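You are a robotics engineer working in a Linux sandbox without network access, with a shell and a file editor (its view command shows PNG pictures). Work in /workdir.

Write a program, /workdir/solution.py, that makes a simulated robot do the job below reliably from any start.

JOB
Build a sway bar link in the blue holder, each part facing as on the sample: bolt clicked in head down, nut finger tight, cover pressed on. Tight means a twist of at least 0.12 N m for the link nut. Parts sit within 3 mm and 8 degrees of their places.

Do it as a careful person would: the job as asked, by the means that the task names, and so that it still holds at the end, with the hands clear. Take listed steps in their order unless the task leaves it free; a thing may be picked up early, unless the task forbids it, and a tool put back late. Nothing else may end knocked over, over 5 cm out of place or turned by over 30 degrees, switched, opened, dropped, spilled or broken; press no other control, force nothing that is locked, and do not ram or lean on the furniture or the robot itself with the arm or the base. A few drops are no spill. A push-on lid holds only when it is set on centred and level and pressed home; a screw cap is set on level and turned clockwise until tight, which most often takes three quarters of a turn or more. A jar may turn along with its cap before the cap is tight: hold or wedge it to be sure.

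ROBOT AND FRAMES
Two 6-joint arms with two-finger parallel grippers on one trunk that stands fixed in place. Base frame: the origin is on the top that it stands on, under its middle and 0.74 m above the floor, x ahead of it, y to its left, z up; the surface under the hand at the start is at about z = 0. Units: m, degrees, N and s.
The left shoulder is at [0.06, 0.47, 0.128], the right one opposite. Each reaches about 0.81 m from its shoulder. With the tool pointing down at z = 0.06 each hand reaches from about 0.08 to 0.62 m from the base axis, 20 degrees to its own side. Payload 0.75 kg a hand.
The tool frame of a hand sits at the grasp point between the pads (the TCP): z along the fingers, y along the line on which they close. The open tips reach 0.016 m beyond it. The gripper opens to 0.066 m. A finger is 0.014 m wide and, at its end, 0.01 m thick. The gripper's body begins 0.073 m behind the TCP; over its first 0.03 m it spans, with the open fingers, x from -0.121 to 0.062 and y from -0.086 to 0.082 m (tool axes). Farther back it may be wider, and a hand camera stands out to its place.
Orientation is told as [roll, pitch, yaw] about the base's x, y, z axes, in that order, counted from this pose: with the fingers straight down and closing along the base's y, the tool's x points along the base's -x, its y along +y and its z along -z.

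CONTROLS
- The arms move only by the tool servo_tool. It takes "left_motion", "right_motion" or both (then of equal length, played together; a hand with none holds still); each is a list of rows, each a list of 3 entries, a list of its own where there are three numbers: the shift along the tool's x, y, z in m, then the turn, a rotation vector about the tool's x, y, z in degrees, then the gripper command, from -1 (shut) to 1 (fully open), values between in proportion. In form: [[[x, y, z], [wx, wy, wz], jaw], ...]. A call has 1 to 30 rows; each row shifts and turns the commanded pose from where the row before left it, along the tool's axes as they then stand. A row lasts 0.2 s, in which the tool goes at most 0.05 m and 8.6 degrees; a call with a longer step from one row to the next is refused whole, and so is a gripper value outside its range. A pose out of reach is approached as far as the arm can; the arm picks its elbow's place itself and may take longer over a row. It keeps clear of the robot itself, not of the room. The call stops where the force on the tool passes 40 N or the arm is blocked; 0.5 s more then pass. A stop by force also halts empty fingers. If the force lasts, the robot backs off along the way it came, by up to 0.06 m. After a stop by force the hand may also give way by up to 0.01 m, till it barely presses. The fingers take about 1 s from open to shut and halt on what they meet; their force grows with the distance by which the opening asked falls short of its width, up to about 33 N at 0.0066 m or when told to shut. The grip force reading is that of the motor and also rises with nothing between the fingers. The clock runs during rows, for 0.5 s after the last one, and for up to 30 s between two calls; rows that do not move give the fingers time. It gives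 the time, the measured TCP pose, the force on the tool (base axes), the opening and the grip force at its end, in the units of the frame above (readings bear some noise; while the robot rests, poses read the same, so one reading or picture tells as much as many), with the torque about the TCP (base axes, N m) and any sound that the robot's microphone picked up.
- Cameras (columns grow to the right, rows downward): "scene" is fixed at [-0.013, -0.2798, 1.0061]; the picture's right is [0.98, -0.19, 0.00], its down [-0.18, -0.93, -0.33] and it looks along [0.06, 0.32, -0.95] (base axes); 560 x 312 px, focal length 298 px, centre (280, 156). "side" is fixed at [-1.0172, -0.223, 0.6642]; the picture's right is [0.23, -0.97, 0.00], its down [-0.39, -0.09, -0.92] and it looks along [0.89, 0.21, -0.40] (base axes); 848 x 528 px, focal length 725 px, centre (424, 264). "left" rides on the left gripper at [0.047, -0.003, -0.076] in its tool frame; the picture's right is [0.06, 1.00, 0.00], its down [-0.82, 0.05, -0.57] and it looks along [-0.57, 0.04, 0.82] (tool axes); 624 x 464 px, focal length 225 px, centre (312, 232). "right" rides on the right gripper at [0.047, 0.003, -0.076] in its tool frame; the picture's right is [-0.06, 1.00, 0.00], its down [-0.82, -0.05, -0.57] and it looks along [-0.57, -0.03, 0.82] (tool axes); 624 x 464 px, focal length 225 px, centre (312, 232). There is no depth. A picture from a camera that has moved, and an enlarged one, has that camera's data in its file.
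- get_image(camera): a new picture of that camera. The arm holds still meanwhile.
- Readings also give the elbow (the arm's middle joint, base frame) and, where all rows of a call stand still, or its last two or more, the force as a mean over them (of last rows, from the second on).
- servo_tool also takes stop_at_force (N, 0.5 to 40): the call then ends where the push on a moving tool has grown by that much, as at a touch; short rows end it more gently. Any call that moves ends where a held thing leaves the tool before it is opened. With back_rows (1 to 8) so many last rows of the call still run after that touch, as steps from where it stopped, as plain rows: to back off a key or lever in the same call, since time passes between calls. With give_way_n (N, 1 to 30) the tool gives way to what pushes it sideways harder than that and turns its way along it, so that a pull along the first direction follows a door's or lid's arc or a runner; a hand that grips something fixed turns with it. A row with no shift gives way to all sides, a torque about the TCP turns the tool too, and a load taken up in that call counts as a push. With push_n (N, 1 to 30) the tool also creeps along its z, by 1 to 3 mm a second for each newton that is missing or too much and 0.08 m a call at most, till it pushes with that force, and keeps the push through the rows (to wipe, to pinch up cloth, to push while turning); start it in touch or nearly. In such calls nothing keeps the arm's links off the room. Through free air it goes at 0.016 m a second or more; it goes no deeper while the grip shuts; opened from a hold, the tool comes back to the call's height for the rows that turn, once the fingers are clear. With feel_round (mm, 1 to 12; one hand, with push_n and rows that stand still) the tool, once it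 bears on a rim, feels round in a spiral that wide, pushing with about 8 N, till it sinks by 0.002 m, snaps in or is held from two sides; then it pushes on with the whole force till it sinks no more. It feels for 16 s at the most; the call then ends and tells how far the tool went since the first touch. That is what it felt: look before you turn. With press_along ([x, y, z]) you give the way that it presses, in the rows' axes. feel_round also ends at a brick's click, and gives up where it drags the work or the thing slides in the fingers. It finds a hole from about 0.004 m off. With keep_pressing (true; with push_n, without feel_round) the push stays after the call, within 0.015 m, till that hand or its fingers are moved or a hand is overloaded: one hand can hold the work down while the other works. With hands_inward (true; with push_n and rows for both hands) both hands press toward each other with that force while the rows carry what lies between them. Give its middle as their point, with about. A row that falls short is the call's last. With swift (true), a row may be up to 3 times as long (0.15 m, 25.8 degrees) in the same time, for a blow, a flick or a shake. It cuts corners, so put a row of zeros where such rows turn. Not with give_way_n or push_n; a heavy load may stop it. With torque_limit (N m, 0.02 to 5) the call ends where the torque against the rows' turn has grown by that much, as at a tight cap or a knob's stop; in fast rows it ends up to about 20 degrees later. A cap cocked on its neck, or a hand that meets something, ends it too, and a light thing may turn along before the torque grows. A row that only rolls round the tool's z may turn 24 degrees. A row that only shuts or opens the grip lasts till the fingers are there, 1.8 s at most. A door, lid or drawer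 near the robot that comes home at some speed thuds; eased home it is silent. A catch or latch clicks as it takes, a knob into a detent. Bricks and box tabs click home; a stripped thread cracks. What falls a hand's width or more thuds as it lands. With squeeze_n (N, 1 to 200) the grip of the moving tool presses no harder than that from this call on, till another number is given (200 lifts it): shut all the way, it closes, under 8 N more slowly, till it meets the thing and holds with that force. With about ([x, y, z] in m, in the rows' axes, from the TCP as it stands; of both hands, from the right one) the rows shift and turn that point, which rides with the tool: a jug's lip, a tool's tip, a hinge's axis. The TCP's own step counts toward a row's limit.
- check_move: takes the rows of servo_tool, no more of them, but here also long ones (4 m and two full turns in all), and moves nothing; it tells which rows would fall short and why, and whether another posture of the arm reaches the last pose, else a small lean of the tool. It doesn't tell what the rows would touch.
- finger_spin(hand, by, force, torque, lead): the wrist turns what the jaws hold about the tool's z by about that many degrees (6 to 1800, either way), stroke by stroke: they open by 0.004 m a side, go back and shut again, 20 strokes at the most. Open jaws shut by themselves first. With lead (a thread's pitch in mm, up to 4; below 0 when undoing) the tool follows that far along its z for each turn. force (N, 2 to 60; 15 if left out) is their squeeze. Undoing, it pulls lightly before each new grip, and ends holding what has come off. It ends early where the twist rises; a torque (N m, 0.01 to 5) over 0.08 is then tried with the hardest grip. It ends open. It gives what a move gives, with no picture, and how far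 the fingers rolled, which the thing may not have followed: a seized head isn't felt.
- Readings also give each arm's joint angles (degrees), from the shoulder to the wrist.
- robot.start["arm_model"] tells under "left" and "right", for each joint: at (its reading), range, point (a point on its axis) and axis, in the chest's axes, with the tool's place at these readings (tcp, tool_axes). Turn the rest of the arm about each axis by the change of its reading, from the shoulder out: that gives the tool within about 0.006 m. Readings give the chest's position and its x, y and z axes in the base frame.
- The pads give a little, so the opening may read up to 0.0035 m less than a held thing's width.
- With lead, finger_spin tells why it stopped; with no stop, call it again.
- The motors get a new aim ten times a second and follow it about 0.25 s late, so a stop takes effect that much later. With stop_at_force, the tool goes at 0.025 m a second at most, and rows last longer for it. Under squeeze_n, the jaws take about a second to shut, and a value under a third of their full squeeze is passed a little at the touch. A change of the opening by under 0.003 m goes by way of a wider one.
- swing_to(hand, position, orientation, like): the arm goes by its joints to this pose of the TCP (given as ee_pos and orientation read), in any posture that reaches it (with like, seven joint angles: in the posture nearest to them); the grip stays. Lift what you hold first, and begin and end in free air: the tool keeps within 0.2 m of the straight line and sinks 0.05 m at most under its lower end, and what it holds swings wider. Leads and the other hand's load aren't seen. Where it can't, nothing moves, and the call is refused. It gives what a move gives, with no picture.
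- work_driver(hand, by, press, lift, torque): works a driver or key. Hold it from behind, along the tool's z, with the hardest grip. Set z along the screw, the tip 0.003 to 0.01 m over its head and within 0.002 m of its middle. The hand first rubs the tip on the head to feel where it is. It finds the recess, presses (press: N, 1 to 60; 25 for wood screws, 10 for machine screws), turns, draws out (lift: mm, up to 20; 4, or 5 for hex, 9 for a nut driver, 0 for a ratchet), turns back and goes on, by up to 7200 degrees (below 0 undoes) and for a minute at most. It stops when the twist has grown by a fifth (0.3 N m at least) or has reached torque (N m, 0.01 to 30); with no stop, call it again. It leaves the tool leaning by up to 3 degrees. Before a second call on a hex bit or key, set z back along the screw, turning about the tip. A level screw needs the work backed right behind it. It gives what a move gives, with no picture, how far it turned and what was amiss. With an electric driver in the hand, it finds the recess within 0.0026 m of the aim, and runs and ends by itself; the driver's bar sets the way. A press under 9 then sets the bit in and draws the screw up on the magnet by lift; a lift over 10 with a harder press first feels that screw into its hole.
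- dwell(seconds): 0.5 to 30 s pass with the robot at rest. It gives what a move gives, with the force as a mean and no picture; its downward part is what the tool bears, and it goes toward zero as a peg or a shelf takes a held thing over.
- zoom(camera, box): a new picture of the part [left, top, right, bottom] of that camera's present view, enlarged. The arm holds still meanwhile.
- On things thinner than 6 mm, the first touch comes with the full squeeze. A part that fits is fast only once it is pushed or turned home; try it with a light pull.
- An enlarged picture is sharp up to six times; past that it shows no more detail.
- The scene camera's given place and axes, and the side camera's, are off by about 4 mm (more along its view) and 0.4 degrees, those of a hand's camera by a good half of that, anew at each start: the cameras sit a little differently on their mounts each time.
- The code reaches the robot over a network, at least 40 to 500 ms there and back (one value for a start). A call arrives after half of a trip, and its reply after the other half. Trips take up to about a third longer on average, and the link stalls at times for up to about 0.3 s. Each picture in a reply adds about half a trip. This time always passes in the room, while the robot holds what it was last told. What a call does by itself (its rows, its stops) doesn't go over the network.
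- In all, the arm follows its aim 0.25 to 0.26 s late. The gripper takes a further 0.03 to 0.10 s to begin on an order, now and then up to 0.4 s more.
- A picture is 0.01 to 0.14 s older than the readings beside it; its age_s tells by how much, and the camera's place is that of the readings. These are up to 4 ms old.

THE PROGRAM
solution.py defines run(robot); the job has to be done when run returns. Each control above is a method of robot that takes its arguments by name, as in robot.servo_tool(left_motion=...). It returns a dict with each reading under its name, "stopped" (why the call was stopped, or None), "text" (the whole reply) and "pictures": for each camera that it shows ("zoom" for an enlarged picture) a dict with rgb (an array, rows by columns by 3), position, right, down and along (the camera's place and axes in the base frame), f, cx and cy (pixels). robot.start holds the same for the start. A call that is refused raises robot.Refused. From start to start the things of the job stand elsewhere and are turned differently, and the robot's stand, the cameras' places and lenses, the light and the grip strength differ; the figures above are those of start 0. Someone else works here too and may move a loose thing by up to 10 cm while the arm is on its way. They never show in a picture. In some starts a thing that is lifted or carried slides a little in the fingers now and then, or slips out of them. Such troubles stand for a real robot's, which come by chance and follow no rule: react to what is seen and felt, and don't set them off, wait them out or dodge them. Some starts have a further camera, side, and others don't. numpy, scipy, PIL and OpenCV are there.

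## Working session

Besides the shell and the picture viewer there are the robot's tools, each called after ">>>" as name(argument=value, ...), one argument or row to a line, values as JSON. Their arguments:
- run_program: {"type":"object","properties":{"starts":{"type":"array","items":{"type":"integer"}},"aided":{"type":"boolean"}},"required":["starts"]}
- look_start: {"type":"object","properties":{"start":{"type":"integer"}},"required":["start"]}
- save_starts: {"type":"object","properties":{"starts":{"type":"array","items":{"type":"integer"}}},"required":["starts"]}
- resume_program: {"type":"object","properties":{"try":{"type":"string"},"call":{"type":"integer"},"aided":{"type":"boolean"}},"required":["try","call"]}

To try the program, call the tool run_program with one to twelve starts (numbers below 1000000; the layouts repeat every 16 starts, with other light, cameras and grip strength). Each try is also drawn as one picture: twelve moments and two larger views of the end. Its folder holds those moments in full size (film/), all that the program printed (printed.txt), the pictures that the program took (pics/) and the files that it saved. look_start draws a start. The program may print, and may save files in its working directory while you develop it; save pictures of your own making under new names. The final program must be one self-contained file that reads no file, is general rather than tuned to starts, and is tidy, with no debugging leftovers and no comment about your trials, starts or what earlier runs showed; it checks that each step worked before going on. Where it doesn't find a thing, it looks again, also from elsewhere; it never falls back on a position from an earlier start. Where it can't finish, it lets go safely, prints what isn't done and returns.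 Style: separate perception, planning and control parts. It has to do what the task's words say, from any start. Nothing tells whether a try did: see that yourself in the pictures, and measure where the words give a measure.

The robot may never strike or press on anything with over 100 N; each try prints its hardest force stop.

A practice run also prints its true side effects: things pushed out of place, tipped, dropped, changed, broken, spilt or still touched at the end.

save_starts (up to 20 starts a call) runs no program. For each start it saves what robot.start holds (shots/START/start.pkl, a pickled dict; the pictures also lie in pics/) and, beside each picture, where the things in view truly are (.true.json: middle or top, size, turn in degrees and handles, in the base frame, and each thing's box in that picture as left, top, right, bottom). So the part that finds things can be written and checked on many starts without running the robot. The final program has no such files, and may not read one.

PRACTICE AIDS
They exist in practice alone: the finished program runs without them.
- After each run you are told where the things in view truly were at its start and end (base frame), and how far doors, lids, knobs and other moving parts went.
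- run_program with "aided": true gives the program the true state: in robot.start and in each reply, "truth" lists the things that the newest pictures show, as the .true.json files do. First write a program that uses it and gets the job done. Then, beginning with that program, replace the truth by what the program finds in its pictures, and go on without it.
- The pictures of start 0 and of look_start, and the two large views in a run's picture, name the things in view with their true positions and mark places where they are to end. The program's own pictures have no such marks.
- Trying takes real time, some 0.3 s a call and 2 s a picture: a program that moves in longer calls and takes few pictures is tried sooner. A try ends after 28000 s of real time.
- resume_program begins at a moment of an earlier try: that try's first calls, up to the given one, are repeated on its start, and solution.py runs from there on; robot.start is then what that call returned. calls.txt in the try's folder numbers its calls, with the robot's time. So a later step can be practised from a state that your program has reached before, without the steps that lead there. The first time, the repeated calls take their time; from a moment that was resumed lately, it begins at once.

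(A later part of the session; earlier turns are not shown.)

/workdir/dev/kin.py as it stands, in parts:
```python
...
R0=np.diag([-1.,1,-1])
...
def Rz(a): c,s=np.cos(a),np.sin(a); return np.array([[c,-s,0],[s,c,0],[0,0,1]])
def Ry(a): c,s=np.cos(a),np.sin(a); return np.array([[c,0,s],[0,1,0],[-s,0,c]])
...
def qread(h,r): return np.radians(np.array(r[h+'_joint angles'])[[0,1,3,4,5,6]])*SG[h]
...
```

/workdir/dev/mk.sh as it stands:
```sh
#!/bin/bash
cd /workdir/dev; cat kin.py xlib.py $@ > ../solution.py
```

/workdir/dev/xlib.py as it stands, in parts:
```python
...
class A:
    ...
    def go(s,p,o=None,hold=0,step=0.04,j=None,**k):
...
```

```bash
cd /workdir/dev; cat > ba.py <<'E'
import pickle,sys,cv2,json,glob
from kin import *
from scipy.optimize import least_squares
from scipy.sparse import lil_matrix
np.set_printoptions(precision=2,suppress=True,linewidth=200)
def truth(s):
    T={}
    for f in glob.glob(f'../shots/{s%16}/pics/*.true.json'):
        for t in json.load(open(f))['things']: T[(t['name'],tuple(t['centre']))]=t
    return list(T.values())
def ba(run,s,h):
    L=pickle.load(open(f'{run}/log.pkl','rb'))
    V=[]
    for i,e in enumerate(L):
        if e['fn']=='get_image' and h in e['r']['cams']:
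            c=e['r']['cams'][h];im=cv2.imread(f"{run}/im_{e['n']:04d}.png")
            V.append(dict(im=im,C=np.array(c['position']),R=np.array([c['right'],c['down'],c['along']]).T,f=c['f'],c=np.array([c['cx'],c['cy']]),prev=L[i-1]['r']))
    st=np.stack([cv2.cvtColor(v['im'],cv2.COLOR_BGR2GRAY) for v in V]); m=(np.percentile(st,85,axis=0)>90).astype(np.uint8); m=cv2.erode(m,np.ones((9,9)))
    sift=cv2.SIFT_create(3000,contrastThreshold=0.01)
    for v in V:
        k,d=sift.detectAndCompute(cv2.cvtColor(v['im'],cv2.COLOR_BGR2GRAY),m*255);v['k']=np.array([x.pt for x in k])+0.25;v['d']=d
    def ray(v,uv): 
        d=np.c_[(uv-v['c'])/v['f'],np.ones(len(uv))];return d/np.linalg.norm(d,axis=1)[:,None]
    pairs=[]
    bf=cv2.BFMatcher()
    for i in range(len(V)):
        for j in range(i+1,len(V)):
            mm=[a for a,b in bf.knnMatch(V[i]['d'],V[j]['d'],k=2) if a.distance<0.75*b.distance]
            if len(mm)<12: continue
            a=V[i]['k'][[x.queryIdx for x in mm]];b=V[j]['k'][[x.trainIdx for x in mm]]
            E,ok=cv2.findEssentialMat((a-V[i]['c'])/V[i]['f'],(b-V[j]['c'])/V[j]['f'],np.eye(3),cv2.RANSAC,0.999,0.7/225)
            ok=ok.ravel()>0
            if ok.sum()>=12: pairs.append((i,j,ray(V[i],a[ok]),ray(V[j],b[ok])))
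    T=[t for t in truth(s) if t['name'] in('red bushing','yellow nut cover')]
    obs=[]
    for i,v in enumerate(V):
        hsv=cv2.cvtColor(v['im'],cv2.COLOR_BGR2HSV).astype(int)
        for name,mk in [('red bushing',((hsv[...,0]<6)|(hsv[...,0]>170))&(hsv[...,1]>120)&(hsv[...,2]>40)),('yellow nut cover',(hsv[...,0]>18)&(hsv[...,0]<32)&(hsv[...,1]>160)&(hsv[...,2]>120))]:
            n,lab,stt,cen=cv2.connectedComponentsWithStats(mk.astype(np.uint8))
            for t in T:
                if t['name']!=name: continue
                X=np.array(t['centre']);d=v['R'].T@(X-v['C'])
                if d[2]<0.05: continue
                uv=v['c']+v['f']*d[:2]/d[2];rad=v['f']*0.012/d[2]
                best=[k for k in range(1,n) if np.linalg.norm(cen[k]-uv)<30 and 2.2*rad**2<stt[k,4]<6*rad**2]
                if len(best)==1:
                    k=best[0];hull=cv2.convexHull(np.argwhere(lab==k)[:,::-1].astype(np.int32));M=cv2.moments(hull);cc=np.array([M['m10'],M['m01']])/M['m00']+0.5
                    if cv2.erode(m,np.ones((15,15)))[int(cc[1]),int(cc[0])]: obs.append((i,X,cc))
    def poses(x): return [(v['C']+x[6*i:6*i+3],Rot.from_rotvec(x[6*i+3:6*i+6]).as_matrix()@v['R']) for i,v in enumerate(V)]
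    def res(x):
        P=poses(x);r=[]
        for i,j,a,b in pairs:
            t=P[j][0]-P[i][0];A=a@P[i][1].T;B=b@P[j][1].T
            n1=np.cross(t,A);n2=np.cross(t,B)
            r.append(225*(n1*B).sum(1)/np.sqrt((n1**2).sum(1)+(n2**2).sum(1))/0.3)
        for i,X,cc in obs:
            d=P[i][1].T@(X-P[i][0]);r.append((V[i]['c']+V[i]['f']*d[:2]/d[2]-cc)/0.6)
        r.append(x/0.05)
        return np.concatenate(r)
    x=np.zeros(6*len(V))
    for fs in [30,5,1.5]: x=least_squares(res,x,loss='cauchy' if fs<10 else 'soft_l1',f_scale=fs,max_nfev=25).x
    r=res(x);print(run,len(pairs),len(obs),np.median(np.abs(r)))
    out=[]
    for v,(C,R) in zip(V,poses(x)): out.append((v['C'],v['R'],C,R,v['prev']))
    return out
if __name__=='__main__':
    O={}
    for s in [0,7,13]:
        O[s]=ba(f'../runs/004_start{s}',s,'left')
        for C0,R0_,C,R,pr in O[s]: print(np.degrees(qread('left',pr)),(C-C0)*1000,np.degrees(Rot.from_matrix(R@R0_.T).as_rotvec()))
    pickle.dump(O,open('ba.pkl','wb'))
E
time python3 ba.py
```

```text
../runs/004_start0 79 31 0.6838076864380384
[-79.1  29.   44.3  -0.  108.2 -79. ] [30.03 55.1   4.99] [-7.58  6.57  1.35]
[-79.1  29.   44.3  -0.  108.2 -39.4] [21.77 28.41  3.81] [-3.7   5.34  1.32]
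[-79.1  29.   44.2  -0.  108.2   0.7] [-6.28  8.66  2.64] [-1.1  1.5  2.8]
[-75.5  17.9  62.9   0.1 101.4  44.4] [-10.52   9.25   2.09] [-1.22  1.68  3.13]
[-69.3   9.3  74.6   0.3  98.4  80.9] [-13.22  10.7    2.99] [-1.39  1.73  3.33]
[-72.3  22.   56.7   7.1 121.2  20.6] [-8.6  11.65  0.19] [-1.54  0.95  3.08]
[-55.3 -20.2 107.8 -10.9  77.7  35.7] [-13.96   1.72   2.85] [-2.3   1.97  3.21]
[-79.7 -24.2 108.5   0.2  96.9  10.2] [-12.91   3.32  -2.97] [-1.03  1.74  3.28]
[-103.3  -19.3  104.1    0.1   96.1  -32.9] [-9.1   3.84 -2.77] [0.31 1.52 3.38]
[-81.6 -16.4 101.9   0.1  95.3 -51. ] [20.19 16.49 17.01] [-1.43  6.3   2.6 ]
[-66.4  -1.8  87.    0.1  95.5 -16.5] [-21.15  -4.64  13.96] [ 0.47 -0.68  3.67]
[-77.3  22.8  53.1   0.1 104.9 -57. ] [17.55  8.27 10.02] [-0.35  4.66  2.2 ]
[-77.4  22.5  80.8   0.1  77.7 -57.2] [ 42.34  50.26 -30.35] [-11.12  11.38   0.85]
[-77.4  22.5  80.9   0.2  77.9   2.3] [-5.09  3.88  4.54] [-0.94  1.27  4.31]
[-77.6  22.7  53.7   0.2 104.7   2.4] [-7.66  8.12  3.05] [-1.17  1.55  2.98]
../runs/004_start7 70 40 1.1883699019162073
[-79.2  29.2  43.9  -0.  108.5 -79.2] [47.28  4.01  6.8 ] [-2.18  4.59 -0.5 ]
[-79.2  29.2  43.9   0.1 108.5 -39.3] [ 41.62  21.36 -10.86] [-3.98  3.47 -1.26]
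[-79.1  29.2  43.7  -0.  108.7   0.8] [ 14.02   3.28 -10.83] [-0.89 -0.82 -0.23]
[-75.4  18.   62.7   0.2 101.7  44.7] [-2.9  -7.24  1.16] [ 1.04 -2.88 -0.41]
[-69.4   9.3  74.7   0.2  98.   80.5] [-24.38 -22.5   33.63] [ 3.75 -7.44 -1.13]
[-72.3  22.   56.7   7.  121.   20.9] [10.05 -6.11 -1.49] [ 1.31 -0.7  -0.32]
[-55.  -20.1 107.7 -11.5  77.8  35.9] [11.56 -5.63 -0.49] [ 2.09 -0.9  -0.95]
[-79.1 -24.3 108.4  -0.1  96.9  11. ] [14.48 -6.2   4.76] [ 0.77 -0.93 -0.69]
[-103.6  -19.3  105.     0.1   95.7  -33.3] [23.61 -6.5   4.88] [-1.11 -0.15 -1.09]
[-81.5 -16.3 102.    0.1  95.4 -51.1] [30.86 20.86  3.18] [ 0.24 -1.28 -0.94]
[-66.4  -2.   87.2   0.3  95.8 -16.4] [ 9.2  -7.6  -1.21] [ 1.87 -2.04 -0.61]
[-77.5  22.8  53.8  -0.  104.7 -57.2] [ 38.16  14.92 -10.55] [-2.52  2.65 -0.93]
[-77.4  22.9  80.2  -0.   78.  -57.3] [  9.83  -9.3  -17.37] [-0.52 -0.45 -1.71]
[-77.4  22.9  80.7   0.2  77.9   2.2] [10.95 -7.76  2.62] [ 1.22  0.09 -1.93]
[-77.5  22.7  53.7  -0.  104.7   2.5] [ 13.91   0.86 -11.54] [-0.75 -0.93 -0.4 ]
../runs/004_start13 70 47 0.47010213384614896
[-79.1  29.1  44.2  -0.1 108.2 -79.3] [ 8.99 -6.59  0.52] [ 1.14  1.95 -1.03]
[-79.1  29.1  44.   -0.1 108.5 -39.4] [ 3.11 -3.39 -2.37] [ 0.73  0.65 -0.89]
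[-79.1  29.1  43.8  -0.  108.5   0.7] [ 1.   -5.41 -2.15] [ 0.89  0.13 -0.69]
[-75.4  18.5  62.4  -0.  101.9  44.7] [ 1.11 -5.57 -2.17] [ 0.73  0.1  -0.69]
[-69.3   9.7  74.4   0.1  98.4  80.9] [ 0.6  -5.71 -0.5 ] [ 0.7   0.11 -0.64]
[-72.3  21.9  56.8   7.1 121.1  20.5] [ 1.46 -5.52 -0.08] [ 0.98  0.42 -0.78]
[-55.3 -19.8 107.7 -11.2  77.8  35.8] [ 0.04 -4.37 -0.03] [ 0.64 -0.3  -0.51]
[-79.4 -24.3 108.8  -0.1  96.7  10.9] [ 1.   -4.8   1.27] [ 0.72  0.12 -0.69]
[-103.6  -19.4  104.4    0.1   95.8  -33.6] [ 0.16 -5.6   1.77] [ 0.84  0.11 -0.68]
[-81.4 -16.3 101.6  -0.   95.6 -51.1] [-13.36 -18.85   4.7 ] [ 3.08 -1.71  0.02]
[-66.5  -1.9  86.9   0.1  95.5 -16.6] [ 2.25 -5.91  2.21] [ 1.13  0.49 -0.73]
[-77.4  22.3  54.1   0.1 104.3 -57.3] [ 2.44 -3.54 -2.77] [ 0.64  0.55 -0.94]
[-77.5  22.3  80.7   0.1  77.7 -57.5] [-5.4   4.65  5.12] [-1.88 -1.73 -0.81]
[-77.5  22.4  81.    0.2  77.6   2.3] [ 0.94 -2.57 -1.56] [ 0.73  0.44 -0.68]
[-77.4  22.4  53.9   0.1 104.4   2.6] [ 1.33 -5.31 -2.34] [ 0.88  0.13 -0.66]
real	6m23.560s
user	6m1.529s
sys	0m3.495s
```

```bash
cd /workdir/dev; cat > x2.py <<'E'
def proj(p,X):
    d=np.array(X)-p['position']
    return p['cx']+p['f']*d@p['right']/(d@p['along']), p['cy']+p['f']*d@p['down']/(d@p['along'])
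def look(robot,h,X,k=3.0,tag=None):
    robot.tag=tag
    p=robot.get_image(camera=h)['pictures'][h]
    u,v=proj(p,X);w=312/k;hh=232/k
    u=min(max(u,w),624-w);v=min(max(v,hh),464-hh)
    robot.zoom(camera=h,box=[int(u-w),int(v-hh),int(u+w),int(v+hh)])
def main(robot):
    st=robot.start['truth']
    a=A(robot,'left');b=A(robot,'right')
    def visit(a,X,yaw,tag,dz=0.035,k=3,pitch=0,back=0.0):
        X=np.array(X);R=Rz(np.radians(yaw))@Ry(np.radians(pitch))@R0
        P=X+[0,0,dz]+back*R[:,0]
        a.go([a.p[0],a.p[1],0.21]);a.go([P[0],P[1],0.21],R);a.go(P,R,hold=2);look(robot,a.h,X,k,tag)
    if abs(st[0]['centre'][0]-0.058)<0.002:
        a.go([0.25,0.1,0.22],[0,0,-30])
        visit(a,[0.101,0.205,0.173],-80,'tip',k=4)
        a.go([0.12,0.15,0.21]);
        visit(a,[0.12,0.143,0.029],-30,'bush180',dz=0.05,k=4)
        visit(a,[0.058,0.124,0.023],-70,'wash0',dz=0.04,k=4)
        visit(a,[-0.023,0.167,0.018],-100,'wash180',dz=0.04,k=4)
        visit(a,[-0.071,0.221,0.014],-120,'bush90',dz=0.04,k=4)
        a.go([a.p[0],a.p[1],0.22]);a.go([0.1,0.22,0.23],[0,0,-60]);a.go([0.25,0.22,0.23])
        visit(b,[0.034,-0.319,0.023],90,'nut',dz=0.04,k=4)
        visit(b,[0.074,-0.344,0.018],90,'cover',dz=0.04,k=4)
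        visit(b,[0.056,-0.181,0.01],90,'bush0',dz=0.04,k=4)
        b.go([0.08,-0.2,0.21]);b.go([0.13,-0.15,0.21],[0,0,0])
        visit(b,[0.097,-0.028,0.063],0,'spacer',dz=0.03,k=3)
        look(robot,'right',[0.078,-0.05,0.025],5,'holder')
        look(robot,'right',[0.078,-0.05,0.025],2,'holder')
    else:
        # sample from the side, fingers
        b.go([0.25,-0.3,0.25],[0,0,0])
        a.go([0.25,0.15,0.25],[0,0,-90])
        for z in (0.17,0.12,0.07):
            R=Rz(np.radians(-90))@Ry(np.radians(-50))@R0
            X=np.array([0.29,-0.14,z]);a.go(X+[0,0.06,0.0],R,hold=2);look(robot,'left',X+[0,0,-0.005],4,'sample')
        a.go([0.25,0.1,0.25],[0,0,-90])
        for j in (1,0.5,0,-0.5,-0.7,-1):
            a.go(a.p,j=j,hold=6);robot.tag=('jaw',j);robot.get_image(camera='left');robot.zoom(camera='left',box=[208,120,416,275])
        a.go([0.25,0.0,0.14],[0,0,0],j=-0.5)
        b.go([0.25,-0.25,0.3]);
        r=robot.get_image(camera='side');p=r['pictures']['side'];u,v=proj(p,a.p+[0,0,0.04])
        robot.zoom(camera='side',box=[int(u-70),int(v-44),int(u+70),int(v+44)])
        a.go([0.25,0.06,0.14],[0,0,-90],j=-0.5);u,v=proj(p,a.p+[0,0,0.04])
        robot.zoom(camera='side',box=[int(u-100),int(v-64),int(u+100),int(v+64)])
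E
./mk.sh x2.py
```

```text
(no output)
```

>>> run_program(
  starts=[0,7],
  aided=true,
)

```text
start 0: the program ran to its end; ended at 74 s after 56 calls; force stops 0; side effects: none; picture: runs/005_start0/film.png
truly, at the start (base frame, m): dished washer middle [0.058, 0.124, 0.023], turned -73.0 degrees; red bushing middle [-0.071, 0.221, 0.014], turned -158.0 degrees; red bushing middle [0.008, -0.259, 0.029], turned -66.0 degrees; dished washer middle [0.153, -0.267, 0.018], turned -66.0 degrees; black spacer middle [0.097, -0.028, 0.036], turned 175.0 degrees; dished washer middle [0.068, -0.233, 0.023], turned -66.0 degrees; red bushing middle [0.056, -0.181, 0.01], turned 121.0 degrees; red bushing middle [0.12, 0.143, 0.029], turned -73.0 degrees; dished washer middle [-0.023, 0.167, 0.018], turned -73.0 degrees; long link bolt middle [0.101, 0.205, 0.091], turned -73.0 degrees; link nut middle [0.034, -0.319, 0.023], turned -66.0 degrees; yellow nut cover middle [0.074, -0.344, 0.018], turned -62.0 degrees; sample link middle [0.29, -0.14, 0.094], turned -90.0 degrees; sample sign middle [0.29, -0.265, 0.023], turned -90.0 degrees; bolt board middle [0.048, 0.158, 0.017], turned -73.0 degrees; washer fluid jug middle [0.49, -0.52, 0.135], turned -82.0 degrees
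truly, at the end (base frame, m): dished washer middle [0.058, 0.124, 0.023], turned -73.0 degrees; red bushing middle [-0.071, 0.221, 0.014], turned -158.0 degrees; red bushing middle [0.008, -0.259, 0.029], turned -66.0 degrees; dished washer middle [0.153, -0.267, 0.018], turned -66.0 degrees; black spacer middle [0.097, -0.028, 0.036], turned 175.0 degrees; dished washer middle [0.068, -0.233, 0.023], turned -66.0 degrees; red bushing middle [0.056, -0.181, 0.01], turned 121.0 degrees; red bushing middle [0.12, 0.143, 0.029], turned -73.0 degrees; dished washer middle [-0.023, 0.167, 0.018], turned -73.0 degrees; long link bolt middle [0.101, 0.205, 0.091], turned -73.0 degrees; link nut middle [0.034, -0.319, 0.023], turned -66.0 degrees; yellow nut cover middle [0.074, -0.344, 0.018], turned -62.0 degrees; bolt board middle [0.048, 0.158, 0.017], turned -73.0 degrees; sample link middle [0.29, -0.14, 0.094], turned -90.0 degrees; nut board middle [0.082, -0.265, 0.013], turned -66.0 degrees; grease tube middle [0.49, 0.31, 0.075], turned -96.0 degrees

start 7: the program ran to its end; ended at 41 s after 36 calls; force stops 0; side effects: none; picture: runs/005_start7/film.png
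truly, at the start (base frame, m): dished washer middle [0.192, 0.128, 0.023], turned -70.0 degrees; red bushing middle [0.087, 0.22, 0.013], turned -145.0 degrees; red bushing middle [0.046, -0.245, 0.029], turned -108.0 degrees; dished washer middle [0.15, -0.346, 0.018], turned -108.0 degrees; black spacer middle [0.215, -0.086, 0.028], turned 139.0 degrees; dished washer middle [0.108, -0.265, 0.023], turned -108.0 degrees; red bushing middle [0.091, -0.087, 0.018], turned 58.0 degrees; red bushing middle [0.253, 0.15, 0.029], turned -70.0 degrees; dished washer middle [0.108, 0.167, 0.018], turned -70.0 degrees; long link bolt middle [0.231, 0.211, 0.091], turned -70.0 degrees; link nut middle [0.026, -0.307, 0.023], turned -108.0 degrees; yellow nut cover middle [0.115, -0.155, 0.009], turned 145.0 degrees; sample link middle [0.29, -0.14, 0.094], turned -90.0 degrees; sample sign middle [0.29, -0.265, 0.023], turned -90.0 degrees; bolt board middle [0.18, 0.161, 0.017], turned -70.0 degrees; grease tube middle [0.49, 0.31, 0.075], turned -96.0 degrees
truly, at the end (base frame, m): dished washer middle [0.192, 0.128, 0.023], turned -70.0 degrees; red bushing middle [0.087, 0.22, 0.013], turned -145.0 degrees; red bushing middle [0.046, -0.245, 0.029], turned -108.0 degrees; dished washer middle [0.15, -0.346, 0.018], turned -108.0 degrees; black spacer middle [0.215, -0.086, 0.028], turned 139.0 degrees; dished washer middle [0.108, -0.265, 0.023], turned -108.0 degrees; red bushing middle [0.091, -0.087, 0.018], turned 58.0 degrees; red bushing middle [0.253, 0.15, 0.029], turned -70.0 degrees; dished washer middle [0.108, 0.167, 0.018], turned -70.0 degrees; long link bolt middle [0.231, 0.211, 0.091], turned -70.0 degrees; link nut middle [0.026, -0.307,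 0.023], turned -108.0 degrees; yellow nut cover middle [0.115, -0.155, 0.009], turned 145.0 degrees; bolt board middle [0.18, 0.161, 0.017], turned -70.0 degrees; sample link middle [0.29, -0.14, 0.094], turned -90.0 degrees; sample sign middle [0.29, -0.265, 0.023], turned -90.0 degrees; nut board middle [0.097, -0.298, 0.013], turned -108.0 degrees
```

```bash
cd /workdir/dev; cat > mont.py <<'E'
import sys,cv2,numpy as np
def mont(files,out,cols=3,w=520,labels=None):
    ims=[]
    for i,f in enumerate(files):
        im=cv2.imread(f) if isinstance(f,str) else f
        im=cv2.resize(im,(w,int(w*im.shape[0]/im.shape[1])),interpolation=cv2.INTER_AREA)
        cv2.putText(im,labels[i] if labels else (f.split('/')[-1][:-4] if isinstance(f,str) else str(i)),(4,16),0,0.5,(0,255,255),1);ims.append(im)
    H=max(i.shape[0] for i in ims);ims=[np.pad(i,((0,H-i.shape[0]),(0,0),(0,0))) for i in ims]
    while len(ims)%cols: ims.append(np.zeros_like(ims[0]))
    cv2.imwrite(out,np.vstack([np.hstack(ims[i:i+cols]) for i in range(0,len(ims),cols)]))
if __name__=='__main__': mont(sys.argv[3:],'/workdir/tmp/a.png',int(sys.argv[1]),int(sys.argv[2]))
E
python3 - <<'E'
import pickle,glob
from mont import mont
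for s in (0,7):
    d=sorted(glob.glob(f'../runs/*_start{s}'))[-1];L=pickle.load(open(d+'/log.pkl','rb'))
    z=[e for e in L if e['fn']=='zoom'];print(d,[(e['n'],e['tag']) for e in z])
    mont([d+'/im_%04d.png'%e['n'] for e in z],f'../tmp/z{s}.png',3,500,[str((e['n'],e['tag'])) for e in z])
E
```

```text
../runs/005_start0 [(6, 'tip'), (12, 'bush180'), (17, 'wash0'), (22, 'wash180'), (27, 'bush90'), (35, 'nut'), (40, 'cover'), (45, 'bush0'), (52, 'spacer'), (54, 'holder'), (56, 'holder')]
../runs/005_start7 [(5, 'sample'), (8, 'sample'), (11, 'sample'), (15, ('jaw', 1)), (18, ('jaw', 0.5)), (21, ('jaw', 0)), (24, ('jaw', -0.5)), (27, ('jaw', -0.7)), (30, ('jaw', -1)), (34, ('jaw', -1)), (36, ('jaw', -1))]
```

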